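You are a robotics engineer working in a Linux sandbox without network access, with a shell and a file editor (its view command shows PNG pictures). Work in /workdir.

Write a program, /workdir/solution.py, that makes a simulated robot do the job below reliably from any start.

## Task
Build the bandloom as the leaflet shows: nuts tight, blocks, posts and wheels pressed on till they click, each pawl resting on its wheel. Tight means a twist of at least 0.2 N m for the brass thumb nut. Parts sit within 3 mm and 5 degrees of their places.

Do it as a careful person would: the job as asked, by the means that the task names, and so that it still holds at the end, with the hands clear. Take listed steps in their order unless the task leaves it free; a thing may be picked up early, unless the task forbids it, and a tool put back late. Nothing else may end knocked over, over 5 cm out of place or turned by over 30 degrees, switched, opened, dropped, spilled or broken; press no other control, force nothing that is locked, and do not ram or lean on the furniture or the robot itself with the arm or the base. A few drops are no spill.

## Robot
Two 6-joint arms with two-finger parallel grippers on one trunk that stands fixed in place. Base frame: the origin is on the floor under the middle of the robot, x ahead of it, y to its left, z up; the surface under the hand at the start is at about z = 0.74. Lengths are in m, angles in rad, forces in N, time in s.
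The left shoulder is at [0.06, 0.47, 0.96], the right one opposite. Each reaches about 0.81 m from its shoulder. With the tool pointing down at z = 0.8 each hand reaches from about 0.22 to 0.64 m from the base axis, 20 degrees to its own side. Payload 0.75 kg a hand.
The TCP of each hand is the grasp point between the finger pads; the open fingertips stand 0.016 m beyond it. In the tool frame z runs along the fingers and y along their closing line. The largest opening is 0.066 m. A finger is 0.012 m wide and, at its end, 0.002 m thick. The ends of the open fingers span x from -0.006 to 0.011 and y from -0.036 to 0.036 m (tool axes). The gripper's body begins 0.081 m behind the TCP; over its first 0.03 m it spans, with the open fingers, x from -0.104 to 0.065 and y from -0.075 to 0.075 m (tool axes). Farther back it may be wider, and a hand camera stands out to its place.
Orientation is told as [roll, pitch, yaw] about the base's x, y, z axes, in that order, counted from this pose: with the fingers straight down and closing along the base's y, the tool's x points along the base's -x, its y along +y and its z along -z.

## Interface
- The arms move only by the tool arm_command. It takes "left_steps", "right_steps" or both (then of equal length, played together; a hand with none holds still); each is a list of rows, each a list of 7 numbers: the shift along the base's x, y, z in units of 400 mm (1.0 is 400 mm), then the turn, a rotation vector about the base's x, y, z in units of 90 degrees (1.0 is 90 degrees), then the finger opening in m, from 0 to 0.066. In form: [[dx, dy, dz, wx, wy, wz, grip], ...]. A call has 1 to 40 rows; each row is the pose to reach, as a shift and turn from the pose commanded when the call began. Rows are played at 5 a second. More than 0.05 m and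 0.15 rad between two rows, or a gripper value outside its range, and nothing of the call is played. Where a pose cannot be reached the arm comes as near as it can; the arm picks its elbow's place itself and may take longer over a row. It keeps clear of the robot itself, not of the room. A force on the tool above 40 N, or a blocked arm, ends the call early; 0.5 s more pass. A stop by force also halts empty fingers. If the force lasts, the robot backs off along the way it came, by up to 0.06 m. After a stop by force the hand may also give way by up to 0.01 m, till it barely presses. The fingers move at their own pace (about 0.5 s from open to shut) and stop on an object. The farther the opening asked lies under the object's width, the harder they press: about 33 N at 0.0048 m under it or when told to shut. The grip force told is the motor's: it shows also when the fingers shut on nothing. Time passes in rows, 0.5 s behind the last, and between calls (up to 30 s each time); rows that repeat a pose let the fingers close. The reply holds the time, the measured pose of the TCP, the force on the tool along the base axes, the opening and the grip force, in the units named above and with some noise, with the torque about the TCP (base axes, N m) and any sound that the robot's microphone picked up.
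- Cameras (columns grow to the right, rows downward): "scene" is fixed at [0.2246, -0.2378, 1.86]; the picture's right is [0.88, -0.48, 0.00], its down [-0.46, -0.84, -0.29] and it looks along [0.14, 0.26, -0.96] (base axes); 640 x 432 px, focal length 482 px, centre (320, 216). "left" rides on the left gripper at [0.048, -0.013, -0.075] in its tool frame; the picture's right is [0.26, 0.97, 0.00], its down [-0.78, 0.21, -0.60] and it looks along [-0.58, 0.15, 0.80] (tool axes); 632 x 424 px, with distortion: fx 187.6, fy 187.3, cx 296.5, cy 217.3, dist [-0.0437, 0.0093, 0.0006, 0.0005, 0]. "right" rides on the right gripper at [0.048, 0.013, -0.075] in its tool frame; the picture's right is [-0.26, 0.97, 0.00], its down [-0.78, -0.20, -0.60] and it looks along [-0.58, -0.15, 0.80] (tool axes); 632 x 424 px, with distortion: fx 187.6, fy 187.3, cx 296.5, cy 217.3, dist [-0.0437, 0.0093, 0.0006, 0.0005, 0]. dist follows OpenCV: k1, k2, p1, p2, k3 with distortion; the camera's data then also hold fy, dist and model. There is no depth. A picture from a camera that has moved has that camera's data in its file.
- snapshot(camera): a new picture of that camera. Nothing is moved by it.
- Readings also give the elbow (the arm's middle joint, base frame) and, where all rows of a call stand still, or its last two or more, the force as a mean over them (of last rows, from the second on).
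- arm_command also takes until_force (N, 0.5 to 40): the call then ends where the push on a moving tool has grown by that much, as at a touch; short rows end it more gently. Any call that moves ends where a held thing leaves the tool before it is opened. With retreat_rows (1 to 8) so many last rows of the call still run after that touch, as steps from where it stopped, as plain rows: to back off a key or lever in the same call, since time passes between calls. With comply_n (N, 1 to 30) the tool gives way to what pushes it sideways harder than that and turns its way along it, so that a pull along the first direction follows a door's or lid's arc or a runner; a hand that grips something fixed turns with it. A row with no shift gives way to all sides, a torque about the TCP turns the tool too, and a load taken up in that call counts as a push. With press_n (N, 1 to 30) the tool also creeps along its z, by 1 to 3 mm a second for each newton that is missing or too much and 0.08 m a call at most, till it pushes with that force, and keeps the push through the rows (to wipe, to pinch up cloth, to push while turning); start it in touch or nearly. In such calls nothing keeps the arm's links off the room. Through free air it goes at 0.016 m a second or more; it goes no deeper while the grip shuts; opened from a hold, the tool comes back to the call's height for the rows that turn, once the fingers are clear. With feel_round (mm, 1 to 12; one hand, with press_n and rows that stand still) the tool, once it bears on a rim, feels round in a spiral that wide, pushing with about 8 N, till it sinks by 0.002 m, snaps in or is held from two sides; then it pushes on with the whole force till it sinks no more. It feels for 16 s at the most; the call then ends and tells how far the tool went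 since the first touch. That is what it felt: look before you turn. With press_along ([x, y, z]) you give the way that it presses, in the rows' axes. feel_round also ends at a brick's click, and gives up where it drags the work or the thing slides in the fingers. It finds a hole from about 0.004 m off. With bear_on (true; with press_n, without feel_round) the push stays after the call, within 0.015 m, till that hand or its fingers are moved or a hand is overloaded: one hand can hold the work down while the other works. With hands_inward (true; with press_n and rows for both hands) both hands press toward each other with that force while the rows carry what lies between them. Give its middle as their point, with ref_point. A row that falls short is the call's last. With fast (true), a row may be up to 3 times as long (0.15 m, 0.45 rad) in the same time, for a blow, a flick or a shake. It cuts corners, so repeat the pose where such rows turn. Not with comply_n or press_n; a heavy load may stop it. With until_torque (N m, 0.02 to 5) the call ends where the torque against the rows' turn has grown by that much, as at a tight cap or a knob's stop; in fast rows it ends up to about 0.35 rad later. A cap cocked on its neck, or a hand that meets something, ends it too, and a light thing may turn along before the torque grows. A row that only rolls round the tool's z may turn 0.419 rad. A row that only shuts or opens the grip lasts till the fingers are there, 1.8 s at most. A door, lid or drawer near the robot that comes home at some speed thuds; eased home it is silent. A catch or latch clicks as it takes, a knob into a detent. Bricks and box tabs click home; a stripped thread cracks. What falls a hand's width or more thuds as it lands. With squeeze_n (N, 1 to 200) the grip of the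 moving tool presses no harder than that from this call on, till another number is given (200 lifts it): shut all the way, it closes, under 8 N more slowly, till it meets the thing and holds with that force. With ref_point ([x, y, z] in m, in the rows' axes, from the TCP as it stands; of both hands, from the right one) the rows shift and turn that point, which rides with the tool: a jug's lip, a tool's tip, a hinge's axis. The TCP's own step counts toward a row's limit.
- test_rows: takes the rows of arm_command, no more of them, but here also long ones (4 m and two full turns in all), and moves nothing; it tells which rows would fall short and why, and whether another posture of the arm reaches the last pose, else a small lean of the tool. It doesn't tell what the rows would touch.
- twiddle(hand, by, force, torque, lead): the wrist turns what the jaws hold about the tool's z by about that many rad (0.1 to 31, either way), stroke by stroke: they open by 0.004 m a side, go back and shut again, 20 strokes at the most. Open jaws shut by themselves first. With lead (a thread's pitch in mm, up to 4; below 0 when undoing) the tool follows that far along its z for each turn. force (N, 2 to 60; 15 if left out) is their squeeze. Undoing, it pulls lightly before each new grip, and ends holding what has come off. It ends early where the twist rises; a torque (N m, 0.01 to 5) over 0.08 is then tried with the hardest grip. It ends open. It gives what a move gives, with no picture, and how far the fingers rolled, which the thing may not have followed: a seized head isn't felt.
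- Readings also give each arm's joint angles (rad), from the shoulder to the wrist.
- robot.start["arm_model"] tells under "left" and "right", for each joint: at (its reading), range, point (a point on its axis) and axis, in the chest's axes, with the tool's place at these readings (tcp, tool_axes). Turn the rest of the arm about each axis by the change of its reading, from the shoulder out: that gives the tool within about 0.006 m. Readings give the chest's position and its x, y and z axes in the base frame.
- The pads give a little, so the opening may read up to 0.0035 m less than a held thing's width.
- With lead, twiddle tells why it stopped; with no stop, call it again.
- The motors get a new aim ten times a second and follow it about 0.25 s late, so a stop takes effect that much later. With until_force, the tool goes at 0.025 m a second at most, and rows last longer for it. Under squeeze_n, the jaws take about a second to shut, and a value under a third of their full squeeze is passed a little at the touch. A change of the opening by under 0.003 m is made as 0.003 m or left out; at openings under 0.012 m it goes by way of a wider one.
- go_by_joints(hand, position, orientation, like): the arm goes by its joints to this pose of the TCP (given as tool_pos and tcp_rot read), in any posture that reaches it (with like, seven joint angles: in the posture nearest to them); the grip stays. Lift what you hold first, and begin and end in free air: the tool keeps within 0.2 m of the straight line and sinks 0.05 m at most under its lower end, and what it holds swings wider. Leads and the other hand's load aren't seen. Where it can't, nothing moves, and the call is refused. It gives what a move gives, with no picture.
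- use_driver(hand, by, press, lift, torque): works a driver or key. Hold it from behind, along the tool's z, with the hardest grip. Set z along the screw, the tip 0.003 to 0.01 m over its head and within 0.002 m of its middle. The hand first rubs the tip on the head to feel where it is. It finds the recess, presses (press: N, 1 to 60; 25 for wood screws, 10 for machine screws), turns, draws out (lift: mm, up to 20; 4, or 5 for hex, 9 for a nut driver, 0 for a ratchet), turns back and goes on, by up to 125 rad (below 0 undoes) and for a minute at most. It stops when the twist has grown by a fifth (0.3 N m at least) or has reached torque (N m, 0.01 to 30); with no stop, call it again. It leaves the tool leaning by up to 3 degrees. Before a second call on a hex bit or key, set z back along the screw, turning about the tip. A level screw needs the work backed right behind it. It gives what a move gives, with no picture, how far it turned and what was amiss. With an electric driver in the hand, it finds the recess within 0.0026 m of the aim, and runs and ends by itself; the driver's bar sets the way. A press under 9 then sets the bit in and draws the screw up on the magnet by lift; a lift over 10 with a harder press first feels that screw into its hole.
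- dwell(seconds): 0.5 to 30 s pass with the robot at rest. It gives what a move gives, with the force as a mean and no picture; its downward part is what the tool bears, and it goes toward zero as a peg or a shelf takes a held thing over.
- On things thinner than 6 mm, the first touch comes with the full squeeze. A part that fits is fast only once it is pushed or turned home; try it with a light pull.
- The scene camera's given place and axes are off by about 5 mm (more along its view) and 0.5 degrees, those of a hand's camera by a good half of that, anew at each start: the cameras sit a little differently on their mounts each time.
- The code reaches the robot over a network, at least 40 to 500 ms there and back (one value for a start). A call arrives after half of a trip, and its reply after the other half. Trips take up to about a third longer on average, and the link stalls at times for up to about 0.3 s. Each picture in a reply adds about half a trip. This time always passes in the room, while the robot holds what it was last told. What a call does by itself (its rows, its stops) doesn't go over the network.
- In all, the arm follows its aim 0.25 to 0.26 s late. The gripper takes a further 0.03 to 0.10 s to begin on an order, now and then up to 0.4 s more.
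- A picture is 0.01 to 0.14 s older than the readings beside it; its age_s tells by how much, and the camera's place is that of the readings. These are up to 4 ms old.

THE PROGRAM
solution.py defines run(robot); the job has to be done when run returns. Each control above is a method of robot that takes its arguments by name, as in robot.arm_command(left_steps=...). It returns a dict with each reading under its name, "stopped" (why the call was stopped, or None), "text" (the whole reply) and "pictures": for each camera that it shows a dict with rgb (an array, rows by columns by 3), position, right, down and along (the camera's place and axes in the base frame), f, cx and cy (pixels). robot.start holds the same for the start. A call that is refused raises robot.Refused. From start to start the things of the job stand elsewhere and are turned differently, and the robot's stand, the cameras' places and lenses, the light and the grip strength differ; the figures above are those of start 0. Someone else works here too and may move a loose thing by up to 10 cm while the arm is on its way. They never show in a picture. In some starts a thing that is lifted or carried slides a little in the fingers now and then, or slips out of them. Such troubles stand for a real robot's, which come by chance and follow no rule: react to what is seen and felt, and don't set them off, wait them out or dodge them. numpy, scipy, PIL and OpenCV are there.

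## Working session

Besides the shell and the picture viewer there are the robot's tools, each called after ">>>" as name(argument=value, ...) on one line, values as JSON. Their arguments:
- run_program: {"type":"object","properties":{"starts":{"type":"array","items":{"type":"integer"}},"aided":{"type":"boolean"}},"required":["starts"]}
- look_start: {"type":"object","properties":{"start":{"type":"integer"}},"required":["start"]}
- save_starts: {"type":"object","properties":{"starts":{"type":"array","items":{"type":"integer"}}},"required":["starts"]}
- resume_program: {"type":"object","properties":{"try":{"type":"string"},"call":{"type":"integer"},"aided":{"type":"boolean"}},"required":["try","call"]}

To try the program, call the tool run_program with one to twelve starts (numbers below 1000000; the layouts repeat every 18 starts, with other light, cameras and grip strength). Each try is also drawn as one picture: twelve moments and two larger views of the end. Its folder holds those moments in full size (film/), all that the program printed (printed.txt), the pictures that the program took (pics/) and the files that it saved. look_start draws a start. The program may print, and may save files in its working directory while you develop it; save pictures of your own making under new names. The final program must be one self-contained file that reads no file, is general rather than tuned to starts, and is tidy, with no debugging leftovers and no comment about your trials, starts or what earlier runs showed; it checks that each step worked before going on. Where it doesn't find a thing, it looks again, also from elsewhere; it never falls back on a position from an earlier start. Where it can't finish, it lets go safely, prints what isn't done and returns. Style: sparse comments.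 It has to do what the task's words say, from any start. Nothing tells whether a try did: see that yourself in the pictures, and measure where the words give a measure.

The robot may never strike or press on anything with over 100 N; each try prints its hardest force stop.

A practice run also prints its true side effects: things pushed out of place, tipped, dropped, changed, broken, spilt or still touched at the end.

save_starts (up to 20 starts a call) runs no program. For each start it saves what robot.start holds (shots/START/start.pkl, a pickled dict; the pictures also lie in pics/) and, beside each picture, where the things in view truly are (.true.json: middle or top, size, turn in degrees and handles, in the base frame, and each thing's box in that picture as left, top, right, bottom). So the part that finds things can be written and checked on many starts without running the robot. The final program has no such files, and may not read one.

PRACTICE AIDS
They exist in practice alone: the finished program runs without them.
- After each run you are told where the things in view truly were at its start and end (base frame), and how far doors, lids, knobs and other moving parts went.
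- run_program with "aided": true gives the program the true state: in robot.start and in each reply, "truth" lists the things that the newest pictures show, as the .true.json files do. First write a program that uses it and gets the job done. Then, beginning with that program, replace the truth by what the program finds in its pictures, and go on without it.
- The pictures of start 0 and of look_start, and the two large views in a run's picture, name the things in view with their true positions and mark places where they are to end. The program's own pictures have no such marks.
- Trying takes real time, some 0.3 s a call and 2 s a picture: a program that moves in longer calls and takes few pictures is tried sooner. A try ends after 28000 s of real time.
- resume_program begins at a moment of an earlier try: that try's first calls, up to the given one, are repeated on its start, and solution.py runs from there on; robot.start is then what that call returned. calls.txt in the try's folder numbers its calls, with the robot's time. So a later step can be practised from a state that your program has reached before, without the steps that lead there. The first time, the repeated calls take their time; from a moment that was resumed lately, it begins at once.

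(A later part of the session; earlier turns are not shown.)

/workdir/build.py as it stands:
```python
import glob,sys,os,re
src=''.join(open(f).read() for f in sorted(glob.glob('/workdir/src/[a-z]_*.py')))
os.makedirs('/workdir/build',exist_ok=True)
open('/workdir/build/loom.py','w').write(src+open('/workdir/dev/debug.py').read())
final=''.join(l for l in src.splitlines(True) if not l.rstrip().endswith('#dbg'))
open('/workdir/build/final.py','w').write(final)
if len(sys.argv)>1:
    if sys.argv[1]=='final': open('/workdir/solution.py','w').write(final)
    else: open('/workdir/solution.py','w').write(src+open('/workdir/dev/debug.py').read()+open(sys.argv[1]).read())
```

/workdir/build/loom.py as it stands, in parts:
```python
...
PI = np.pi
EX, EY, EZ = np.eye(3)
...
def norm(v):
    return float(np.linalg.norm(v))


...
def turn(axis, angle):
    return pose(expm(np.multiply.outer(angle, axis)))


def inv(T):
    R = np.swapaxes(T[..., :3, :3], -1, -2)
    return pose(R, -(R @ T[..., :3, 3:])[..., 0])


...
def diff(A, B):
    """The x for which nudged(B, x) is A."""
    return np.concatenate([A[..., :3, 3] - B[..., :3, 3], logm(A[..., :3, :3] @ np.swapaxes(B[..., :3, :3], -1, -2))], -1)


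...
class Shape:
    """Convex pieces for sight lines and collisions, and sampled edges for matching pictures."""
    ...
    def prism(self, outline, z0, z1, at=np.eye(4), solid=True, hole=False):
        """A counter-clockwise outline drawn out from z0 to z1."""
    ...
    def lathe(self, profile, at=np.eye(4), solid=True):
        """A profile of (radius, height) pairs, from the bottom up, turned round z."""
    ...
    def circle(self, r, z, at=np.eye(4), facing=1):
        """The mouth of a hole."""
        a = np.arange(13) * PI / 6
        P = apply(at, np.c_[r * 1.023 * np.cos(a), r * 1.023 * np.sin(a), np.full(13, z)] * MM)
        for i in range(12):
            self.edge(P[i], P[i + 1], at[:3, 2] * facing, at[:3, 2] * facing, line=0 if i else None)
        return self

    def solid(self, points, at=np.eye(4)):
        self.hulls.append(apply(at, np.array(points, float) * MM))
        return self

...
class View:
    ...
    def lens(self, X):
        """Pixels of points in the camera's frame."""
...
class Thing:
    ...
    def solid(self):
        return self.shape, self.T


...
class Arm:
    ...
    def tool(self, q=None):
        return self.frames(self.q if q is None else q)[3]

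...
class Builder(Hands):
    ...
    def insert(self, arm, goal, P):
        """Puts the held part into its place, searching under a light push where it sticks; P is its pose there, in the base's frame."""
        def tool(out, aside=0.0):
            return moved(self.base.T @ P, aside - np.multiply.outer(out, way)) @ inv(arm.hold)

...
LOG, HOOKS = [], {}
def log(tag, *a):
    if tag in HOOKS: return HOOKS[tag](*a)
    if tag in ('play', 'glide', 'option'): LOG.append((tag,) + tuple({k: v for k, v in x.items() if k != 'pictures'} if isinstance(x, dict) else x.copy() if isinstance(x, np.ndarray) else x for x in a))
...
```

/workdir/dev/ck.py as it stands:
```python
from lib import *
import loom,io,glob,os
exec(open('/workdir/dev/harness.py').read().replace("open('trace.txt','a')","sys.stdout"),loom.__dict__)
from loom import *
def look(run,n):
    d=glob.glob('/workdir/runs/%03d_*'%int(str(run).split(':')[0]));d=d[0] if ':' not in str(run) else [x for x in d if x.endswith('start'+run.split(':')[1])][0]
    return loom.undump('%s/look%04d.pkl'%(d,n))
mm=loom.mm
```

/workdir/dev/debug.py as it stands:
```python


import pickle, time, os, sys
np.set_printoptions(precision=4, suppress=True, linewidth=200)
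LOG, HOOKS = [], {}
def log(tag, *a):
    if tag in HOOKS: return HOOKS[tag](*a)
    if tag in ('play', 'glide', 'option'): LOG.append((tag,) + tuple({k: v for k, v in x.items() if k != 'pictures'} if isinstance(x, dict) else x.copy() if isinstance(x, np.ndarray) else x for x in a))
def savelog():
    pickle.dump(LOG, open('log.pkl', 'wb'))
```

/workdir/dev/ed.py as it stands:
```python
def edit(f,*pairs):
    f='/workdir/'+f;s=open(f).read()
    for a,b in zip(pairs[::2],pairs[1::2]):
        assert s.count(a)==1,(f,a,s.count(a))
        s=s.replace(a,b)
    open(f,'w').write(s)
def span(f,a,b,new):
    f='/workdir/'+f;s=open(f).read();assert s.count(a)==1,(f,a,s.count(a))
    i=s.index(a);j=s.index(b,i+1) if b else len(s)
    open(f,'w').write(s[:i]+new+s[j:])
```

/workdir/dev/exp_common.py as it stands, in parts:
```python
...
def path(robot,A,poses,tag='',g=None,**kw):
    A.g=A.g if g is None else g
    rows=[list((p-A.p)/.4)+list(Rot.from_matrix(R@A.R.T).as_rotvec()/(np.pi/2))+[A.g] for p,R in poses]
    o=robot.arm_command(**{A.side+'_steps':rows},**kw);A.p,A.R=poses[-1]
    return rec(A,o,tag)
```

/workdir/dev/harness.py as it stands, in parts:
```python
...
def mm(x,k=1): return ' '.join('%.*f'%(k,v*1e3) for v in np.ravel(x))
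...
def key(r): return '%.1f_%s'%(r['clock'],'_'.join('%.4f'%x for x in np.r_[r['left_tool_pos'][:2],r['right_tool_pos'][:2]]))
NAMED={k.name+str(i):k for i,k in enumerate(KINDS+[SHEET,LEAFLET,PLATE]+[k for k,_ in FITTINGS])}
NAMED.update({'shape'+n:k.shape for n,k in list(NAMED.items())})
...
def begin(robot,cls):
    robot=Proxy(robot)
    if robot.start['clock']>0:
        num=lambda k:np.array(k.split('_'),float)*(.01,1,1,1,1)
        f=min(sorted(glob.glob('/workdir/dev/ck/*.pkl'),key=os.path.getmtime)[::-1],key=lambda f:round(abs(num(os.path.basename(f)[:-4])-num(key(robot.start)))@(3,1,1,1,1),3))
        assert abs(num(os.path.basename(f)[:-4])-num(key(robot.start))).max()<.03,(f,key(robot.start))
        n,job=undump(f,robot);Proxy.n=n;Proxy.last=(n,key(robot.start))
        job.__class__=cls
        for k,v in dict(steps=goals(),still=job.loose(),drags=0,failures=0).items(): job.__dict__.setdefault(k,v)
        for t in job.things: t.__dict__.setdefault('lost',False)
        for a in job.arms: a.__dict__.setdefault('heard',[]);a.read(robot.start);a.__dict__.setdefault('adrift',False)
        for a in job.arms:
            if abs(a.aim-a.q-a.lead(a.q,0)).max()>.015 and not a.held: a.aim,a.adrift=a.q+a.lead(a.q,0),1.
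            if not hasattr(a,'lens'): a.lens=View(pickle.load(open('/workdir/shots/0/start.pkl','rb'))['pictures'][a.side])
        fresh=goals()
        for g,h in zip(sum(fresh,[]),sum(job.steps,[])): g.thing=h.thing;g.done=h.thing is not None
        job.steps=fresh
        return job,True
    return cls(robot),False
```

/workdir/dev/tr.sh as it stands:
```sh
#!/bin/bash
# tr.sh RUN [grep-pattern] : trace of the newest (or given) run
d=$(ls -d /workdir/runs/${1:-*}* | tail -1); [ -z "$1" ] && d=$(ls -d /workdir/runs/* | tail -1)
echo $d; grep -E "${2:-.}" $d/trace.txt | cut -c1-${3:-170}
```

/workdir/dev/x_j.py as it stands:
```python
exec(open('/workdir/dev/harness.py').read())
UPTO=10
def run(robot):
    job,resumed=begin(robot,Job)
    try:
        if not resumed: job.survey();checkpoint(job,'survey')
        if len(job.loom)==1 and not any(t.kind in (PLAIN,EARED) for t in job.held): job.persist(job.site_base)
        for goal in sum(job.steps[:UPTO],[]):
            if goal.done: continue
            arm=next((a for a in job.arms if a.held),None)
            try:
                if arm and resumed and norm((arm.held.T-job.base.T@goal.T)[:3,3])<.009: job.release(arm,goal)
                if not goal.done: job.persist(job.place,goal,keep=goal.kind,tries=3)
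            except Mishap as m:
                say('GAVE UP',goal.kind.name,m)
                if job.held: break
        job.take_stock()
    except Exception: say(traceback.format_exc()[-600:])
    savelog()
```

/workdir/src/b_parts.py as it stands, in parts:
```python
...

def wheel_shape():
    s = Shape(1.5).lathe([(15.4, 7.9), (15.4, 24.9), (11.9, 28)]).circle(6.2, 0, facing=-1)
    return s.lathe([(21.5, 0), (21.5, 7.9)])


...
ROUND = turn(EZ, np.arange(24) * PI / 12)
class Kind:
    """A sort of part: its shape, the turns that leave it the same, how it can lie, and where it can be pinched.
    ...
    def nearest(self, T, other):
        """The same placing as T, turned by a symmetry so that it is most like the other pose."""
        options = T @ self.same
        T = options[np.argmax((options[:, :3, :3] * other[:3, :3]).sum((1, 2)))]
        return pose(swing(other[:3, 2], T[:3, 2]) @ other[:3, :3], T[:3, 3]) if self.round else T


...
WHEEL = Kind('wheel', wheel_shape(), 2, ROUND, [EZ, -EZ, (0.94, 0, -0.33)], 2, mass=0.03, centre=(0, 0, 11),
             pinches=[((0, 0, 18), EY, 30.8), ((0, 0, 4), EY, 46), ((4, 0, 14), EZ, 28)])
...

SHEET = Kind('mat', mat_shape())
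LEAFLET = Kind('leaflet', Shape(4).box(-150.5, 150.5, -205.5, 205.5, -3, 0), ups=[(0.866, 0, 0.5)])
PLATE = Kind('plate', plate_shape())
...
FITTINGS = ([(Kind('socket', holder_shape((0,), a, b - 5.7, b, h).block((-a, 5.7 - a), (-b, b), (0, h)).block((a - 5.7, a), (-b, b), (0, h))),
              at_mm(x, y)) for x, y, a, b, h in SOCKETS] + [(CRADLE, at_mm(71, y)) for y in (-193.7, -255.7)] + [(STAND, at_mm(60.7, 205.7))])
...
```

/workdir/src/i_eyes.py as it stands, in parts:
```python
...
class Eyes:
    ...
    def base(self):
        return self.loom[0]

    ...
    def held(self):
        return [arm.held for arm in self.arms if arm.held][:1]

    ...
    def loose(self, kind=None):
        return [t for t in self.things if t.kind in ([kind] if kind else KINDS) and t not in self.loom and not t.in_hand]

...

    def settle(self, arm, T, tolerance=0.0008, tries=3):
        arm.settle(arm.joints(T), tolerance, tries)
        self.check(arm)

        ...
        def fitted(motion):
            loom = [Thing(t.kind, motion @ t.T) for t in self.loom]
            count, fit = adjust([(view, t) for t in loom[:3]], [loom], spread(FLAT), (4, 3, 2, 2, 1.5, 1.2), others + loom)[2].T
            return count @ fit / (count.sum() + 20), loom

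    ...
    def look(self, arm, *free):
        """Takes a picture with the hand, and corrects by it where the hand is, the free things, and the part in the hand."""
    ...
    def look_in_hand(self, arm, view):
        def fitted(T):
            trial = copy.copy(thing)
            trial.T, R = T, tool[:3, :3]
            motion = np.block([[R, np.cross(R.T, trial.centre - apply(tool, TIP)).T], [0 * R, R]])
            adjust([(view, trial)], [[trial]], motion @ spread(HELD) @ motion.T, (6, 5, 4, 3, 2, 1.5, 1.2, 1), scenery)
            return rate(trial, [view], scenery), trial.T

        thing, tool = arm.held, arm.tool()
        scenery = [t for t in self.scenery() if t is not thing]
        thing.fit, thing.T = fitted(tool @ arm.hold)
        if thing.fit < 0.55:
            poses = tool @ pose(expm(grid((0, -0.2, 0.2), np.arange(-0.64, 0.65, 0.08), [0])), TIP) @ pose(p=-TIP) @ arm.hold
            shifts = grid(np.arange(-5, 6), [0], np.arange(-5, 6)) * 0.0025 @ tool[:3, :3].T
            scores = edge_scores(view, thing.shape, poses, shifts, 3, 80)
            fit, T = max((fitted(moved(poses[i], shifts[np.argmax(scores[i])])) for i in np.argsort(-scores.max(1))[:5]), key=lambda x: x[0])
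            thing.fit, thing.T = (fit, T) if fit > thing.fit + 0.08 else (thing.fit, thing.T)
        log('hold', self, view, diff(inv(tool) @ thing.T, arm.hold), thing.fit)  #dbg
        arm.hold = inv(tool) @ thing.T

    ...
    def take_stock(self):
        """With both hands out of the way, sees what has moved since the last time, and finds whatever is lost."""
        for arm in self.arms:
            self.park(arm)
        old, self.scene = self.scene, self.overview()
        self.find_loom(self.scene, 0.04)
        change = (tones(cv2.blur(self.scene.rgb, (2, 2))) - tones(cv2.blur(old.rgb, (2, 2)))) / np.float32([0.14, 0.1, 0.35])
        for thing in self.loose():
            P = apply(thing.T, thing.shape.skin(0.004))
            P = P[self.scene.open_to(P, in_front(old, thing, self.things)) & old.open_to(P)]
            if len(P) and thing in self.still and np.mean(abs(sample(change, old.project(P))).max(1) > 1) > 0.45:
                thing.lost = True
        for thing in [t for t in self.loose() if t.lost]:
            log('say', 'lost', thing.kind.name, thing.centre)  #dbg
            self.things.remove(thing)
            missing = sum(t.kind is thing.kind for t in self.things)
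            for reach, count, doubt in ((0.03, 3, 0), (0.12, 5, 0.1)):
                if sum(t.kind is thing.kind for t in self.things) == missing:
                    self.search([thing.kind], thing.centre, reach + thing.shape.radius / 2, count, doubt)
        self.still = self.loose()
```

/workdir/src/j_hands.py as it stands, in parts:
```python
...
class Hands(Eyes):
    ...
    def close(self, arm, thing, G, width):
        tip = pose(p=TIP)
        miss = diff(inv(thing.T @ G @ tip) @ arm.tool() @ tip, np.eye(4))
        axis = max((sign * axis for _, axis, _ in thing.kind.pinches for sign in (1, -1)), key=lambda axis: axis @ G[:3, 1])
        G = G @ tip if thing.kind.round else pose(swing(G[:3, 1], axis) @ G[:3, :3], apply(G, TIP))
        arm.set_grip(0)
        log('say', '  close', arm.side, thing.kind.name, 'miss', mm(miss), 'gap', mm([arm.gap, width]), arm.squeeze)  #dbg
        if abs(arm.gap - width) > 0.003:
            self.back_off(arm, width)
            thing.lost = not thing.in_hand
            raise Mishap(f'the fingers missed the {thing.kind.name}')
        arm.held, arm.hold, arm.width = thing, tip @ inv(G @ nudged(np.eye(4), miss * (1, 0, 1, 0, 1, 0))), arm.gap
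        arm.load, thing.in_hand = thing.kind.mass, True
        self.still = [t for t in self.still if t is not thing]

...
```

View /tmp/a.png

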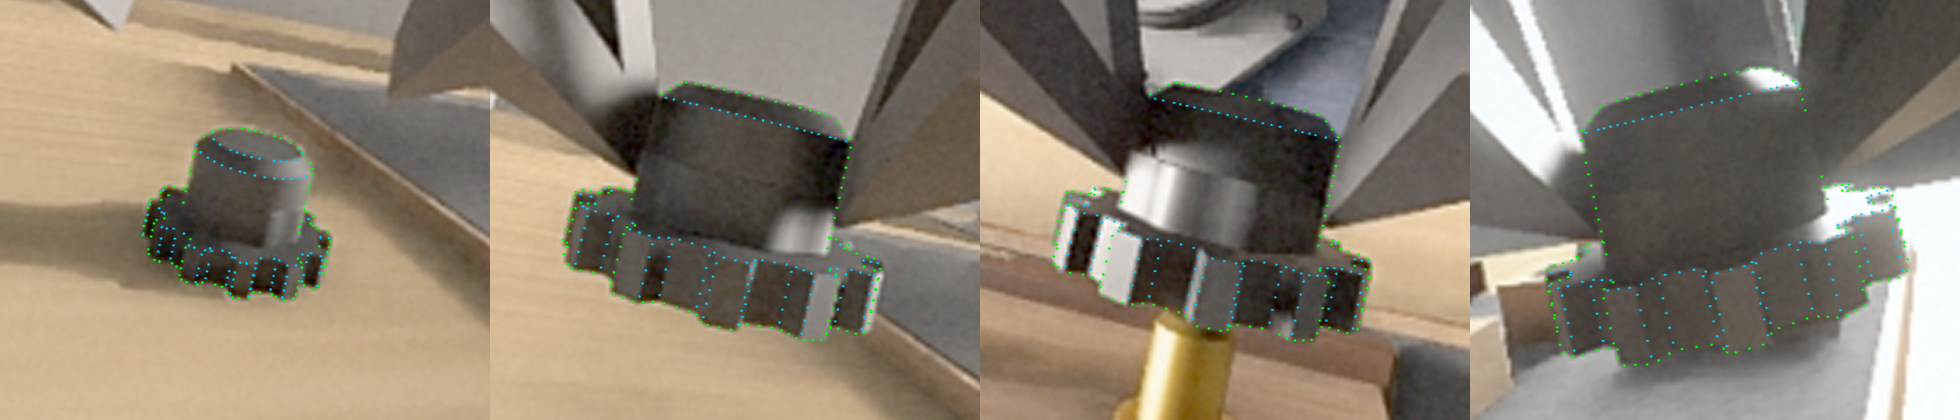

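```bash
cd /workdir; python - <<'E'
import sys;sys.path.insert(0,'dev')
from ed import *
edit('src/b_parts.py','''def wheel_shape():
    s = Shape(1.5).lathe([(15.4, 7.9), (15.4, 24.9), (11.9, 28)]).circle(6.2, 0, facing=-1)
    return s.lathe([(21.5, 0), (21.5, 7.9)])
''','''def wheel_shape(toothed=False):
    s = Shape(1.5).lathe([(15.3, 8), (15.3, 25), (12, 28)]).circle(6.2, 0, facing=-1)
    if not toothed:
        return s.lathe([(22, 0), (22, 8)])
    teeth = np.array([(20.35, -2.77), (23.9, -1.93), (23.6, 2.31), (20.3, 3.0)]) @ np.swapaxes(ROUND[::2, :2, :2], 1, 2)
    for outline in [*teeth, teeth[:, ::3].reshape(-1, 2)]:
        s.solid([(x, y, z) for x, y in outline for z in (0, 8)])
    return s.prism(teeth.reshape(-1, 2), 0, 8, solid=False)
''')
edit('src/b_parts.py','''SHEET = Kind(''','''TOOTHED, PHASES = Kind('wheel', wheel_shape(True)), turn(EZ, np.arange(8) * PI / 48)
SHEET = Kind(''')
edit('src/i_eyes.py','''        def fitted(T):
            trial = copy.copy(thing)
            trial.T, R = T, tool[:3, :3]
''','''        def fitted(T, shape=None, sigmas=(6, 5, 4, 3, 2, 1.5, 1.2, 1)):
            trial = copy.copy(thing)
            trial.T, trial.shape, R = T, shape or thing.shape, tool[:3, :3]
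''')
edit('src/i_eyes.py','''motion.T, (6, 5, 4, 3, 2, 1.5, 1.2, 1), scenery)''','''motion.T, sigmas, scenery)''')
edit('src/i_eyes.py','''        log('hold', self''','''        for _ in range(2 * (thing.kind is WHEEL)):
            thing.fit, thing.T = max((fitted(T, TOOTHED.shape, (3, 2.5, 2, 1.5, 1.2, 1)) for T in thing.T @ PHASES), key=lambda x: x[0])
        thing.T = thing.kind.nearest(thing.T, tool @ arm.hold)
        log('hold', self''')
edit('dev/harness.py','[SHEET,LEAFLET,PLATE]+[k for k,_ in FITTINGS])}','[SHEET,LEAFLET,PLATE]+[k for k,_ in FITTINGS]+[TOOTHED])}')
E
python build.py; cd dev; bash tr.sh 038 "wheel|hover|spiral|tap" 130 | awk '/^.106[0-9]/{f=1} f' | head -14; cat > t_w3.py <<'E'
from ck import *
loom.HOOKS['hold']=lambda *a:0
for n in (958,965,998,1007,1013,1020,1046,1056,1064,1067,1070,1072,1074,1076,1078):
    try: job,v=look(38,n)
    except Exception: continue
    if not job.held: continue
    t=job.held[0];g=min(job.steps[5],key=lambda g:norm((job.base.T@g.T-t.T)[:3,3]));o=lambda:mm(diff(inv(job.base.T)@t.T,WHEEL.nearest(g.T,inv(job.base.T)@t.T)))
    a=o();v.arm.hold=inv(v.arm.tool())@t.T;t0=time.time();job.look_in_hand(v.arm,v);print(n,a,'->',o(),'%.2f %.1fs'%(t.fit,time.time()-t0))
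E
python t_w3.py
```

```text
[1060]   hover 3.2 -17.9 -2.7 -3.7 -7.1 -1.8
[1061]   tap -0.9 -13.4 -0.6 -4.0 0.0 -2.9 [-0.7  0.2 -1.2]
[1062]   tap -2.3 -13.2 0.1 1.0 0.9 9.3 [-2.   0.3 -0.9]
[1064]   spiral 3.2 -14.9 -0.9 -24.6 6.9 4.2 [ 0.4  6.7 -3.2]
[1065]   tap 1.5 -13.5 -0.5 -3.1 -5.1 7.2 [-1.2 -0.7 -1.9]
[1067]   spiral 1.6 -14.8 0.3 -10.3 4.2 6.1 [-1.   1.4  0.7]
[1068]   tap -0.3 -13.7 0.4 -2.3 -3.2 6.4 [-1.5  3.7 -1.4]
[1074]   hover 0.7 -16.5 -0.5 -0.5 -3.4 2.3
[1075]   tap -1.1 -13.3 0.1 -1.0 0.1 8.0 [-1.2  3.3 -0.5]
[1076]   tap -0.8 -13.3 0.2 -1.0 -2.6 6.0 [-1.2  2.7 -0.9]
[1078]   spiral 0.1 -10.4 1.5 19.1 9.6 19.7 [-1.3 -5.5  3.8]
[1079]   tap -1.1 -7.5 2.3 3.9 4.2 10.1 [0.2 2.5 0.7]
[1080]   tap -0.9 -5.3 2.4 2.8 3.7 10.5 [-1.3  0.6  0. ]
[1081]   tap -1.0 -1.2 2.2 3.3 8.0 5.9 [-1.1  0.4  0.4]
958 -0.4 -19.0 -0.7 31.4 -0.0 18.0 -> 1.1 -19.7 -3.9 -30.8 0.0 -34.3 0.73 0.2s
965 -1.3 -11.7 3.7 167.2 -0.0 -41.7 -> -0.8 -11.7 3.4 160.5 -0.0 -42.4 0.74 0.2s
998 2.2 -18.6 -1.4 21.3 0.0 12.5 -> 2.8 -19.3 -4.9 -45.1 -0.0 -33.4 0.73 0.2s
1007 1.8 -14.4 -2.2 -6.0 0.0 10.3 -> 2.5 -15.1 -5.6 -67.9 -0.0 -38.8 0.74 0.2s
1013 1.9 -18.1 -0.2 -4.8 0.0 5.6 -> 2.7 -18.8 -3.3 -65.1 -0.0 -45.4 0.72 0.2s
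1020 2.0 -14.4 -0.3 -2.1 -0.0 -2.2 -> 2.8 -15.1 -3.4 -67.1 -0.0 -51.2 0.74 0.2s
1046 0.0 -14.4 0.5 1.4 -0.0 2.5 -> 0.8 -15.1 -2.3 -63.9 0.0 -46.6 0.74 0.2s
1056 2.8 -18.8 -0.9 -19.9 0.0 4.4 -> 3.2 -19.2 -3.7 -68.4 -0.0 -21.3 0.72 0.2s
1064 3.2 -14.9 -0.9 -24.5 -0.0 4.3 -> 3.6 -15.1 -3.2 -53.0 -0.0 -11.9 0.75 0.2s
1067 1.6 -14.8 0.3 -10.3 -0.0 6.1 -> 2.0 -14.8 -1.9 -29.6 -0.0 -11.0 0.73 0.2s
1070 3.6 -18.7 -0.1 9.5 0.0 5.3 -> 4.1 -18.8 -2.3 -14.0 -0.0 -14.9 0.75 0.2s
1078 0.1 -10.4 1.5 19.2 -0.0 19.6 -> 0.8 -10.1 -0.7 -14.9 -0.0 -13.4 0.74 0.2s
```

```bash
cd /workdir; df -h . /tmp | cat; du -sh runs/038_start0 runs dev/ck; free -m; python - <<'E'
import sys;sys.path.insert(0,'dev')
from ed import *
edit('src/j_hands.py',"        if abs(arm.gap - width) > 0.003:","        if not -0.003 - 0.08 * width * thing.kind.round < arm.gap - width < 0.003:")
edit('src/i_eyes.py',"        for thing in [t for t in self.loose() if t.lost]:","        for thing in [t for t in self.loose() if t.lost and not self.held]:")
E
sed -i 's/tries=3)/tries=5)/' dev/x_j.py; sed -i "s/    savelog()/    import resource;say('END cpu %.0f mem %d'%(time.process_time(),resource.getrusage(0).ru_maxrss\/1000));savelog()/" dev/x_j.py; python build.py dev/x_j.py; tail -3 solution.py
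```

```text
Filesystem      Size  Used Avail Use% Mounted on
/dev/vda        252G  5.4G   76G   7% /
/dev/vda        252G  5.4G   76G   7% /
551M	runs/038_start0
2.7G	runs
322M	dev/ck
               total        used        free      shared  buff/cache   available
Mem:            3984         372        2979          13         862        3611
Swap:              0           0           0
        job.take_stock()
    except Exception: say(traceback.format_exc()[-600:])
    import resource;say('END cpu %.0f mem %d'%(time.process_time(),resource.getrusage(0).ru_maxrss/1000));savelog()
```

```bash
cd /workdir; python - <<'E'
import sys;sys.path.insert(0,'dev')
from ed import *
edit('dev/harness.py',"    return cls(robot),False","    job=cls(robot)\n    for a in job.arms: a.lens.rgb=None\n    return job,False")
E
python build.py dev/x_j.py; rm -f runs/02[1-9]*/look*.pkl runs/03[0-7]*/look*.pkl
```

```text
(no output)
```

>>> run_program(starts=[0,1,2,3,4,5])

```text
start 0: the program ran to its end; ended at 2919 s after 1409 calls; force stops 0; side effects: none; picture: runs/039_start0/film.png
truly, at the start (base frame, m): band loom base middle [0.53, 0.092, 0.779], turned -90.0 degrees; eared loom side middle [0.431, 0.501, 0.793], turned 174.0 degrees; plain loom side middle [0.495, 0.367, 0.786], turned 180.0 degrees; notched brace middle [0.559, -0.226, 0.76], turned 0.0 degrees; round warp beam middle [0.558, -0.109, 0.771], turned -90.0 degrees; notched brace middle [0.593, -0.264, 0.76], turned -4.0 degrees; round warp beam middle [0.558, -0.171, 0.771], turned -90.0 degrees; orange pawl middle [0.357, -0.269, 0.755], turned 180.0 degrees; orange pawl middle [0.394, -0.363, 0.752], turned -107.0 degrees; white rigid heddle middle [0.555, 0.289, 0.794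], turned -90.0 degrees; yellow weft bobbin middle [0.444, -0.389, 0.755], turned 178.0 degrees; brass thumb nut middle [0.359, 0.233, 0.756], turned 171.0 degrees; brass thumb nut middle [0.311, 0.344, 0.749], turned 175.0 degrees; black ratchet wheel middle [0.313, 0.107, 0.762], turned 105.0 degrees; black ratchet wheel middle [0.334, -0.192, 0.763], turned -144.0 degrees; bearing block middle [0.38, -0.073, 0.756], turned 170.0 degrees
truly, at the end (base frame, m): band loom base middle [0.442, 0.126, 0.779], turned -97.0 degrees; eared loom side middle [0.357, 0.136, 0.809], turned -97.0 degrees; plain loom side middle [0.479, 0.121, 0.802], turned 83.0 degrees; notched brace middle [0.428, 0.182, 0.806], turned -7.0 degrees; round warp beam middle [0.402, 0.014, 0.816], turned -97.0 degrees; notched brace middle [0.416, 0.073, 0.806], turned 173.0 degrees; round warp beam middle [0.429, 0.242, 0.816], turned 83.0 degrees; orange pawl middle [0.311, 0.042, 0.846], turned -97.0 degrees; orange pawl middle [0.338, 0.238, 0.844], turned 83.0 degrees; white rigid heddle middle [0.427, 0.127, 0.84], turned 83.0 degrees; yellow weft bobbin middle [0.529, 0.045, 0.792], turned 16.0 degrees; brass thumb nut middle [0.462, 0.123, 0.782], turned -145.0 degrees; brass thumb nut middle [0.382, 0.133, 0.782], turned 115.0 degrees; black ratchet wheel middle [0.331, 0.254, 0.816], turned -97.0 degrees; black ratchet wheel middle [0.303, 0.026, 0.816], turned 83.0 degrees; bearing block middle [0.517, 0.232, 0.839], turned 82.0 degrees

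start 1: the program ran to its end; ended at 6946 s after 2683 calls; force stops 2, the hardest at 40 N; side effects: hl pawl2 on the floor; hl keeper1 on the floor; hl rest2 on the floor; hl bobbin on the floor; hl keeper4 is still touched; picture: runs/039_start1/film.png
truly, at the start (base frame, m): band loom base middle [0.525, 0.2, 0.779], turned -90.0 degrees; eared loom side middle [0.478, 0.648, 0.793], turned -151.0 degrees; plain loom side middle [0.49, 0.475, 0.786], turned -180.0 degrees; notched brace middle [0.555, -0.118, 0.76], turned 0.0 degrees; round warp beam middle [0.554, -0.001, 0.771], turned -90.0 degrees; notched brace middle [0.555, -0.164, 0.76], turned 0.0 degrees; round warp beam middle [0.554, -0.063, 0.771], turned -90.0 degrees; orange pawl middle [0.353, -0.162, 0.755], turned -180.0 degrees; orange pawl middle [0.378, 0.028, 0.755], turned -95.0 degrees; white rigid heddle middle [0.55, 0.397, 0.794], turned -90.0 degrees; yellow weft bobbin middle [0.322, -0.256, 0.767], turned -6.0 degrees; brass thumb nut middle [0.384, 0.411, 0.756], turned -78.0 degrees; brass thumb nut middle [0.34, 0.251, 0.756], turned 172.0 degrees; black ratchet wheel middle [0.32, 0.062, 0.763], turned -21.0 degrees; black ratchet wheel middle [0.309, -0.096, 0.761], turned 60.0 degrees; bearing block middle [0.322, 0.169, 0.756], turned -90.0 degrees
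truly, at the end (base frame, m): band loom base middle [0.344, 0.057, 0.779], turned -95.0 degrees; eared loom side middle [0.257, 0.063, 0.814], turned -95.0 degrees; plain loom side middle [0.38, 0.053, 0.802], turned 85.0 degrees; notched brace middle [0.328, 0.112, 0.809], turned -5.0 degrees; round warp beam middle [0.324, 0.173, 0.82], turned -96.0 degrees; notched brace middle [0.318, 0.003, 0.808], turned 175.0 degrees; round warp beam middle [0.303, -0.056, 0.817], turned 85.0 degrees; orange pawl middle [0.147, 0.139, 0.052], turned -22.0 degrees; orange pawl middle [0.247, -0.694, 0.006], turned -133.0 degrees; white rigid heddle middle [0.309, 0.193, 0.769], turned 32.0 degrees; brass thumb nut middle [0.276, 0.258, 0.756], turned -80.0 degrees; brass thumb nut middle [0.38, 0.083, 0.782], turned 80.0 degrees; black ratchet wheel middle [0.192, -0.086, 0.763], turned -25.0 degrees; bearing block middle [0.415, 0.166, 0.839], turned -93.0 degrees; bearing block middle [0.187, -0.181, 0.756], turned -50.0 degrees; bearing block middle [0.355, -0.113, 0.895], turned 6.0 degrees

start 2: the program ran to its end; ended at 3913 s after 1988 calls; force stops 0; side effects: none; picture: runs/039_start2/film.png
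truly, at the start (base frame, m): band loom base middle [0.576, 0.15, 0.779], turned -90.0 degrees; eared loom side middle [0.578, 0.576, 0.793], turned -163.0 degrees; plain loom side middle [0.54, 0.425, 0.786], turned 180.0 degrees; notched brace middle [0.605, -0.168, 0.76], turned 0.0 degrees; round warp beam middle [0.604, -0.051, 0.771], turned -90.0 degrees; notched brace middle [0.605, -0.214, 0.76], turned 0.0 degrees; round warp beam middle [0.604, -0.113, 0.771], turned -90.0 degrees; orange pawl middle [0.403, -0.212, 0.755], turned -180.0 degrees; orange pawl middle [0.381, -0.279, 0.755], turned 147.0 degrees; white rigid heddle middle [0.6, 0.347, 0.794], turned -90.0 degrees; yellow weft bobbin middle [0.561, -0.287, 0.776], turned 66.0 degrees; brass thumb nut middle [0.373, 0.28, 0.756], turned -4.0 degrees; brass thumb nut middle [0.355, 0.405, 0.749], turned -13.0 degrees; black ratchet wheel middle [0.381, -0.071, 0.763], turned -173.0 degrees; black ratchet wheel middle [0.48, -0.284, 0.763], turned -112.0 degrees; bearing block middle [0.366, 0.231, 0.756], turned 3.0 degrees
truly, at the end (base frame, m): band loom base middle [0.483, 0.181, 0.779], turned -94.0 degrees; eared loom side middle [0.397, 0.186, 0.809], turned -94.0 degrees; plain loom side middle [0.52, 0.179, 0.802], turned 86.0 degrees; notched brace middle [0.46, 0.127, 0.806], turned 177.0 degrees; round warp beam middle [0.448, 0.068, 0.816], turned -93.0 degrees; notched brace middle [0.467, 0.237, 0.806], turned -3.0 degrees; round warp beam middle [0.463, 0.297, 0.816], turned 87.0 degrees; orange pawl middle [0.373, 0.287, 0.844], turned 86.0 degrees; white rigid heddle middle [0.46, 0.182, 0.84], turned -94.0 degrees; yellow weft bobbin middle [0.574, 0.105, 0.792],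 turned 78.0 degrees; brass thumb nut middle [0.503, 0.18, 0.782], turned -137.0 degrees; brass thumb nut middle [0.412, 0.153, 0.782], turned 154.0 degrees; black ratchet wheel middle [0.364, 0.303, 0.816], turned 87.0 degrees; black ratchet wheel middle [0.349, 0.074, 0.816], turned 87.0 degrees; bearing block middle [0.537, 0.062, 0.839], turned 85.0 degrees; bearing block middle [0.391, 0.388, 0.766], turned -96.0 degrees

start 3: the program ran to its end; ended at 2967 s after 1279 calls; force stops 0; side effects: none; picture: runs/039_start3/film.png
truly, at the start (base frame, m): band loom base middle [0.526, 0.2, 0.779], turned -90.0 degrees; eared loom side middle [0.535, 0.632, 0.793], turned 29.0 degrees; plain loom side middle [0.49, 0.475, 0.786], turned 180.0 degrees; notched brace middle [0.555, -0.118, 0.76], turned 0.0 degrees; round warp beam middle [0.554, -0.001, 0.771], turned -90.0 degrees; notched brace middle [0.554, -0.151, 0.76], turned -175.0 degrees; round warp beam middle [0.554, -0.063, 0.771], turned -90.0 degrees; orange pawl middle [0.353, -0.162, 0.755], turned -180.0 degrees; orange pawl middle [0.406, -0.255, 0.752], turned -101.0 degrees; white rigid heddle middle [0.55, 0.397, 0.794], turned -90.0 degrees; yellow weft bobbin middle [0.478, -0.216, 0.776], turned -90.0 degrees; brass thumb nut middle [0.306, 0.387, 0.75], turned -145.0 degrees; brass thumb nut middle [0.325, 0.313, 0.756], turned 100.0 degrees; black ratchet wheel middle [0.322, -0.09, 0.763], turned 69.0 degrees; black ratchet wheel middle [0.307, 0.147, 0.761], turned -121.0 degrees; bearing block middle [0.369, 0.089, 0.756], turned 0.0 degrees
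truly, at the end (base frame, m): band loom base middle [0.488, 0.221, 0.779], turned -96.0 degrees; eared loom side middle [0.402, 0.231, 0.809], turned -96.0 degrees; plain loom side middle [0.525, 0.217, 0.802], turned 83.0 degrees; notched brace middle [0.474, 0.278, 0.806], turned -7.0 degrees; round warp beam middle [0.474, 0.338, 0.816], turned -97.0 degrees; notched brace middle [0.462, 0.169, 0.806], turned -7.0 degrees; round warp beam middle [0.449, 0.11, 0.816], turned -96.0 degrees; orange pawl middle [0.381, 0.333, 0.844], turned 84.0 degrees; orange pawl middle [0.36, 0.137, 0.844], turned -96.0 degrees; white rigid heddle middle [0.472, 0.223, 0.84], turned 83.0 degrees; yellow weft bobbin middle [0.576, 0.141, 0.792], turned 141.0 degrees; brass thumb nut middle [0.428, 0.228, 0.782], turned 73.0 degrees; brass thumb nut middle [0.508, 0.219, 0.782], turned 73.0 degrees; black ratchet wheel middle [0.376, 0.35, 0.816], turned -97.0 degrees; black ratchet wheel middle [0.35, 0.121, 0.816], turned -96.0 degrees; bearing block middle [0.399, 0.347, 0.839], turned 82.0 degrees

start 4: the program ran to its end; ended at 3649 s after 1781 calls; force stops 0; side effects: none; picture: runs/039_start4/film.png
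truly, at the start (base frame, m): band loom base middle [0.525, 0.15, 0.779], turned -90.0 degrees; eared loom side middle [0.535, 0.577, 0.793], turned -14.0 degrees; plain loom side middle [0.49, 0.425, 0.786], turned 180.0 degrees; notched brace middle [0.555, -0.168, 0.76], turned 0.0 degrees; round warp beam middle [0.554, -0.051, 0.771], turned -90.0 degrees; notched brace middle [0.555, -0.214, 0.76], turned 0.0 degrees; round warp beam middle [0.554, -0.113, 0.771], turned -90.0 degrees; orange pawl middle [0.353, -0.212, 0.755], turned 180.0 degrees; orange pawl middle [0.302, -0.058, 0.746], turned 84.0 degrees; white rigid heddle middle [0.55, 0.347, 0.794], turned -90.0 degrees; yellow weft bobbin middle [0.462, -0.258, 0.776], turned -54.0 degrees; brass thumb nut middle [0.329, 0.152, 0.756], turned -16.0 degrees; brass thumb nut middle [0.383, 0.243, 0.756], turned 174.0 degrees; black ratchet wheel middle [0.352, -0.062, 0.763], turned -90.0 degrees; black ratchet wheel middle [0.352, -0.264, 0.763], turned -158.0 degrees; bearing block middle [0.409, -0.306, 0.751], turned 127.0 degrees
truly, at the end (base frame, m): band loom base middle [0.441, 0.164, 0.779], turned -87.0 degrees; eared loom side middle [0.355, 0.159, 0.809], turned -87.0 degrees; plain loom side middle [0.478, 0.166, 0.802], turned 93.0 degrees; notched brace middle [0.417, 0.218, 0.806], turned 3.0 degrees; round warp beam middle [0.421, 0.048, 0.816], turned -86.0 degrees; notched brace middle [0.424, 0.108, 0.806], turned -177.0 degrees; round warp beam middle [0.407, 0.277, 0.816], turned 93.0 degrees; orange pawl middle [0.318, 0.256, 0.844], turned 93.0 degrees; orange pawl middle [0.325, 0.058, 0.846], turned -86.0 degrees; white rigid heddle middle [0.415, 0.163, 0.84],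 turned -87.0 degrees; yellow weft bobbin middle [0.54, 0.099, 0.792], turned 127.0 degrees; brass thumb nut middle [0.475, 0.139, 0.787], turned -172.0 degrees; brass thumb nut middle [0.381, 0.16, 0.782], turned 164.0 degrees; black ratchet wheel middle [0.322, 0.042, 0.816], turned -87.0 degrees; black ratchet wheel middle [0.308, 0.272, 0.816], turned -87.0 degrees; bearing block middle [0.345, 0.043, 0.839], turned -87.0 degrees

start 5: the program ran to its end; ended at 3033 s after 1666 calls; force stops 0; side effects: none; picture: runs/039_start5/film.png
truly, at the start (base frame, m): band loom base middle [0.526, 0.1, 0.779], turned -90.0 degrees; eared loom side middle [0.49, 0.489, 0.793], turned 180.0 degrees; plain loom side middle [0.49, 0.375, 0.786], turned 180.0 degrees; notched brace middle [0.555, -0.218, 0.76], turned 0.0 degrees; round warp beam middle [0.554, -0.101, 0.771], turned -90.0 degrees; notched brace middle [0.67, -0.279, 0.76], turned 5.0 degrees; round warp beam middle [0.554, -0.163, 0.771], turned -90.0 degrees; orange pawl middle [0.353, -0.262, 0.755], turned -180.0 degrees; orange pawl middle [0.428, -0.357, 0.751], turned -75.0 degrees; white rigid heddle middle [0.55, 0.297, 0.794], turned -90.0 degrees; yellow weft bobbin middle [0.348, -0.114, 0.776], turned 153.0 degrees; brass thumb nut middle [0.352, 0.129, 0.756], turned 165.0 degrees; brass thumb nut middle [0.3, 0.35, 0.747], turned -165.0 degrees; black ratchet wheel middle [0.32, 0.069, 0.763], turned -75.0 degrees; black ratchet wheel middle [0.308, -0.192, 0.761], turned 118.0 degrees; bearing block middle [0.369, -0.187, 0.756], turned 54.0 degrees
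truly, at the end (base frame, m): band loom base middle [0.433, 0.108, 0.779], turned -88.0 degrees; eared loom side middle [0.347, 0.106, 0.809], turned -88.0 degrees; plain loom side middle [0.469, 0.109, 0.802], turned 92.0 degrees; notched brace middle [0.41, 0.163, 0.806], turned 2.0 degrees; round warp beam middle [0.409, -0.007, 0.816], turned -88.0 degrees; notched brace middle [0.414, 0.053, 0.806], turned 2.0 degrees; round warp beam middle [0.401, 0.222, 0.816], turned -88.0 degrees; orange pawl middle [0.313, 0.006, 0.844], turned -90.0 degrees; orange pawl middle [0.311, 0.203, 0.844], turned 93.0 degrees; white rigid heddle middle [0.412, 0.107, 0.84], turned -88.0 degrees; yellow weft bobbin middle [0.532, 0.042, 0.792], turned -170.0 degrees; brass thumb nut middle [0.453, 0.109, 0.782], turned -28.0 degrees; brass thumb nut middle [0.408, 0.114, 0.772], turned 173.0 degrees; black ratchet wheel middle [0.302, 0.219, 0.816], turned 92.0 degrees; black ratchet wheel middle [0.31, -0.011, 0.816], turned 92.0 degrees; bearing block middle [0.335, -0.01, 0.839], turned 92.0 degrees
```

```bash
cd /workdir; for s in 0 2 3 4 5; do echo "--- $s"; grep -E "MISHAP|GAVE|lost|search|END|Error|REFUSED|ADRIFT|pop|thud|pla [0-9]" runs/039_start$s/trace.txt | cut -c1-130; done
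```

```text
--- 0
[63] pla 33 ear 32 hed 34 bea 32,26 bra 42,32 pos 28,10 whe 15,6 bob -3 blo 38,35,22,13 nut 36,28 paw 35,5
[64] lost bobbin [ 0.4389 -0.3943  0.7528]
[72] search ['bobbin'] [ 0.4389 -0.3943  0.7528] 0.04590793826993303 [(array([ 0.4396, -0.3945,  0.753 ]), np.float64(0.08))]
[191] lost nut [0.3751 0.322  0.7565]
[200] search ['nut'] [0.3751 0.322  0.7565] 0.0373824115301167 [(array([0.3761, 0.3211, 0.7573]), np.float64(0.46))]
[232] lost wheel [0.4501 0.6071 0.7513]
[240] search ['wheel'] [0.4501 0.6071 0.7513] 0.0430384048104053 [(array([0.448 , 0.6068, 0.7517]), np.float64(0.34))]
[895] MISHAP the fingers missed the block
[897] ADRIFT right 89.5 -181.3 -183.7 701.4 -580.7 602.1
[902] lost block [ 0.3038 -0.3353  0.751 ]
[910] search ['block'] [ 0.3038 -0.3353  0.751 ] 0.041015784130056285 [(array([ 0.3036, -0.3361,  0.7517]), np.float64(0.24))]
[1409] END cpu 124 mem 426
--- 2
[63] pla 31 ear 25 hed 34 bea 33,27 bra 46,35 pos 17,17 whe 17,13 bob 13 blo 28,26,5,10 nut 28,17 paw 41,21
[256] lost wheel [ 0.3812 -0.0713  0.7586]
[265] search ['wheel'] [ 0.3812 -0.0713  0.7586] 0.0430384048104053 [(array([ 0.3816, -0.0718,  0.7589]), np.float64(0.13))]
[694] MISHAP the nut does not come tight
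[814] MISHAP the nut does not come tight
[927] MISHAP the nut does not come tight
[1048] MISHAP the nut does not come tight
[1164] MISHAP the nut does not come tight
[1164] GAVE UP nut the nut does not come tight
[1194] MISHAP no way for the right arm
[1197] MISHAP no way for the right arm
[1573] ADRIFT left 2.7 10.1 2.1 6.6 -23.7 0.5
[1584] MISHAP the block does not click
[1585] ADRIFT left -2.8 8.3 -10.0 21.3 30.3 0.0
[1598] MISHAP the block does not click
[1610] MISHAP the block does not click
[1622] MISHAP the block does not click
[1636] MISHAP the block does not click
[1636] GAVE UP block the block does not click
[1822]   >> arm_command  heard: thud
[1988] END cpu 152 mem 424
--- 3
[63] pla 33 ear 27 hed 45 bea 29,25 bra 36,27 pos 31,3 whe 18,17 bob 22 blo 21,33,23,15 nut 33,3 paw 31,-3
[64] lost nut [0.304  0.3875 0.7503]
[72] search ['nut'] [0.304  0.3875 0.7503] 0.0373824115301167 [(array([0.3054, 0.3872, 0.7497]), np.float64(0.06))]
[72] lost post [ 0.5734 -0.2507  0.7539]
[80] search ['post'] [ 0.5734 -0.2507  0.7539] 0.05008744943988659 [(array([ 0.5736, -0.2508,  0.7529]), np.float64(0.09))]
[80] lost pawl [ 0.4047 -0.2522  0.7505]
[88] search ['pawl'] [ 0.4047 -0.2522  0.7505] 0.043209993776127775 []
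[101] search ['pawl'] [ 0.4047 -0.2522  0.7505] 0.13320999377612777 [(array([ 0.4057, -0.252 ,  0.751 ]), np.float64(-0.1))]
[953] MISHAP the fingers missed the pawl
[967] MISHAP the fingers missed the pawl
[979] MISHAP the fingers missed the pawl
[1092] MISHAP the post is not where it was
[1094] lost post [ 0.5733 -0.2507  0.753 ]
[1103] search ['post'] [ 0.5733 -0.2507  0.753 ] 0.05008744943988659 []
[1117] search ['post'] [ 0.5733 -0.2507  0.753 ] 0.14008744943988657 [(array([ 0.5733, -0.2555,  0.7518]), np.float64(0.14))]
[1279] END cpu 135 mem 434
--- 4
[61] pla 32 ear 20 hed 31 bea 24,20 bra 36,27 pos 11,-2 whe 7,0 bob 18 blo 30,27,1,-6 nut 43,31 paw 39,12
[62] lost block [ 0.305  -0.1368  0.7516]
[71] search ['block'] [ 0.305  -0.1368  0.7516] 0.041015784130056285 [(array([ 0.3064, -0.1367,  0.7502]), np.float64(0.16))]
[71] lost wheel [ 0.3515 -0.0641  0.7588]
[79] search ['wheel'] [ 0.3515 -0.0641  0.7588] 0.0430384048104053 []
[101] search ['wheel'] [ 0.3515 -0.0641  0.7588] 0.1330384048104053 [(array([ 0.3528, -0.0626,  0.7586]), np.float64(0.03))]
[101] lost post [ 0.5986 -0.2982  0.7546]
[109] search ['post'] [ 0.5986 -0.2982  0.7546] 0.05008744943988659 []
[122] search ['post'] [ 0.5986 -0.2982  0.7546] 0.14008744943988657 [(array([ 0.5979, -0.2977,  0.7548]), np.float64(0.01))]
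[122] lost block [ 0.4114 -0.3052  0.7509]
[130] search ['block'] [ 0.4114 -0.3052  0.7509] 0.041015784130056285 []
[143] search ['block'] [ 0.4114 -0.3052  0.7509] 0.1310157841300563 [(array([ 0.4115, -0.3057,  0.7502]), np.float64(-0.04))]
[410] MISHAP the nut does not come tight
[530] MISHAP the nut does not come tight
[636] MISHAP the nut does not come tight
[753] MISHAP the nut does not come tight
[866] MISHAP the nut does not come tight
[866] GAVE UP nut the nut does not come tight
[1395] MISHAP the wheel is not where it was
[1397] lost wheel [ 0.3534 -0.2641  0.7585]
[1405] search ['wheel'] [ 0.3534 -0.2641  0.7585] 0.0430384048104053 [(array([ 0.3526, -0.2668,  0.7578]), np.float64(0.04))]
[1459] MISHAP the wheel is not where it was
[1461] lost wheel [ 0.3525 -0.0639  0.7589]
[1470] search ['wheel'] [ 0.3525 -0.0639  0.7589] 0.0430384048104053 [(array([ 0.3525, -0.0645,  0.759 ]), np.float64(0.06))]
[1781] END cpu 159 mem 424
--- 5
[62] pla 35 ear 35 hed 43 bea 28,28 bra 39,25 pos 31,17 whe 13,7 bob 35 blo 42,29,20,15 nut 35,33 paw 35,8
[167] MISHAP the eared side slipped out
[171] lost eared side [0.5001 0.4015 0.868 ]
[180] search ['eared side'] [0.5001 0.4015 0.868 ] 0.10808042728494766 [(array([0.4955, 0.4687, 0.7752]), np.float64(0.35))]
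[523] MISHAP the nut does not come tight
[634] MISHAP the nut does not come tight
[755] MISHAP the nut does not come tight
[864] MISHAP the nut does not come tight
[975] MISHAP the nut does not come tight
[975] GAVE UP nut the nut does not come tight
[1666] END cpu 123 mem 423
```

```bash
cd /workdir; for s in 0 1 2 3 4 5; do d=runs/039_start$s; echo $s $(stat -c %y $d/trace.txt | cut -c12-19) $(ls -l --time-style=+%T $d/look*.jpg | awk '{print $6,$7}' | sed 's/runs.*look//;s/.jpg//' | awk 'NR%60==1' | tr '\n' ' '); done; for s in 2 4 5; do echo "-- $s"; awk '/plan nut/{f=1} f' runs/039_start$s/trace.txt | grep -v "  loom [0-9]" | grep -B14 -A5 -m$((s==4?1:2)) "inserted nut" | tail -20 | cut -c1-140; done
```

```text
0 11:03:56 10:27:38 0071 10:36:20 0455 10:48:30 0830 10:56:40 1156
1 12:03:17 10:27:55 0070 10:46:36 0481 10:59:31 0984 11:10:52 1500 11:28:04 1854 11:49:48 2378
2 11:12:08 10:27:44 0066 10:31:38 0309 10:44:43 0800 10:50:20 1219 10:57:58 1498 11:07:55 1830
3 11:02:55 10:28:09 0071 10:42:28 0532 10:50:51 0823 10:59:29 1128
4 11:06:56 10:28:13 0070 10:34:00 0399 10:40:11 0855 10:52:25 1223 11:00:59 1532
5 10:59:40 10:27:33 0065 10:34:10 0424 10:40:21 0886 10:47:23 1198 10:55:16 1484
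-- 2
[529]   hold -0.4 -0.2 1.4 -5.9 17.0 -6.0 fit 0.62
[529] == checkpoint 528 holding nut cpu 73
[529] plan nut 3.0 ['R26', 'L25']
[531]   hold -0.1 0.0 0.2 -7.2 8.4 -7.1 fit 0.68
[533]   across fit 0.56
[539]   close left nut miss -1.5 -2.0 -0.6 4.1 -2.0 2.9 gap 25.3 25.0 33.0
[543]   hold -0.4 0.8 0.7 5.4 51.8 -0.0 fit 0.56
[543] == checkpoint 542 holding nut cpu 74
[543] plan nut 0.3 ['L25']
[545]   hold -0.6 0.2 0.9 -0.6 2.6 0.0 fit 0.51
[547]   hold -0.7 -0.0 1.2 0.9 -17.3 -0.1 fit 0.51
[551]   hover 0.4 -0.5 11.6 -1.8 -0.4 -1.4
[552]   tap 0.5 0.5 6.3 4.8 -4.2 -2.3 [0.4 0.  1.4]
[553]   tap 0.9 1.1 6.1 7.6 -5.6 -2.7 [-2.7  3.1  7.7]
[553] == checkpoint 553 inserted nut cpu 74
[556]   placed 0.5 -1.0 6.1 -8.2 -2.8 -0.0 0.21
[694] MISHAP the nut does not come tight
[697]   loom fit 0.79 0.79 -0.5 -0.9 0.0 0.1 0.0 -1.9
[814] MISHAP the nut does not come tight
[816]   loom fit 0.79 0.79 -0.6 0.2 0.0 0.1 0.0 -1.1
-- 4
[272] == checkpoint 271 placed eared side cpu 88
[275]   loom fit 0.73 0.74 -0.5 3.0 0.1 0.1 0.1 -1.7
[275] plan nut 0.4 ['L25']
[277]   seen 1.5 0.9 -0.1 -11.1 -10.7 -1.1 fit 0.60
[279]   seen 0.1 0.3 -0.2 -3.4 -3.3 -5.6 fit 0.58
[282]   close left nut miss 0.4 0.3 0.0 -0.8 2.5 -2.5 gap 24.1 25.0 29.8
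[284]   hold -0.4 -0.4 1.4 -10.1 2.5 -0.0 fit 0.62
[284] == checkpoint 283 holding nut cpu 89
[284] plan nut 0.1 ['L24']
[286]   hold 0.0 -0.0 0.4 -3.0 16.8 -0.2 fit 0.65
[288]   hold -0.0 0.0 0.1 -1.2 3.8 -0.0 fit 0.65
[290]   hover 0.0 0.2 13.2 0.6 -0.5 -1.7
[291]   tap -0.2 0.3 7.2 1.7 0.3 0.8 [-1.9  1.7  0.3]
[292]   tap 0.7 1.0 7.1 4.8 -4.2 0.7 [-3.5  2.6  7. ]
[292] == checkpoint 292 inserted nut cpu 89
[295]   placed 0.4 0.0 6.3 10.2 -2.6 0.0 0.22
[410] MISHAP the nut does not come tight
[413]   loom fit 0.74 0.74 2.3 1.3 0.1 0.2 0.1 -6.4
[530] MISHAP the nut does not come tight
[532]   loom fit 0.74 0.74 1.6 1.5 0.1 0.2 0.0 -6.5
-- 5
[372] == checkpoint 372 placed nut cpu 63
[375]   loom fit 0.79 0.79 1.3 1.7 0.0 -0.1 0.0 -4.6
[375] plan nut 0.5 ['L25']
[377]   seen 1.5 1.1 -0.1 5.1 -14.3 -3.0 fit 0.50
[379]   seen 0.8 -0.3 -0.0 -6.3 -11.2 1.6 fit 0.51
[385]   close left nut miss -2.2 -0.7 -0.5 2.4 -2.3 1.4 gap 25.9 25.0 32.9
[387]   hold 0.7 0.5 -0.1 14.1 -0.1 -0.0 fit 0.59
[387] == checkpoint 386 holding nut cpu 64
[387] plan nut 0.3 ['L26']
[389]   hold -0.2 -0.1 0.4 -14.1 12.2 0.2 fit 0.62
[391]   hold -0.2 0.1 0.4 -1.5 -17.8 0.0 fit 0.62
[395]   hover -0.7 0.0 12.5 0.3 2.0 0.8
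[396]   tap 0.4 0.3 8.3 2.0 -3.2 1.6 [-1.3  3.   1.8]
[397]   tap 1.0 1.9 7.7 9.2 -4.8 -2.1 [-4.   4.4  3.8]
[397] == checkpoint 397 inserted nut cpu 65
[400]   placed -0.7 -2.6 6.2 2.4 0.3 0.0 0.11
[523] MISHAP the nut does not come tight
[526]   loom fit 0.79 0.80 0.9 0.9 0.0 -0.0 0.0 -6.1
[634] MISHAP the nut does not come tight
[636]   loom fit 0.79 0.78 0.8 0.2 0.0 -0.0 -0.0 -7.1
```

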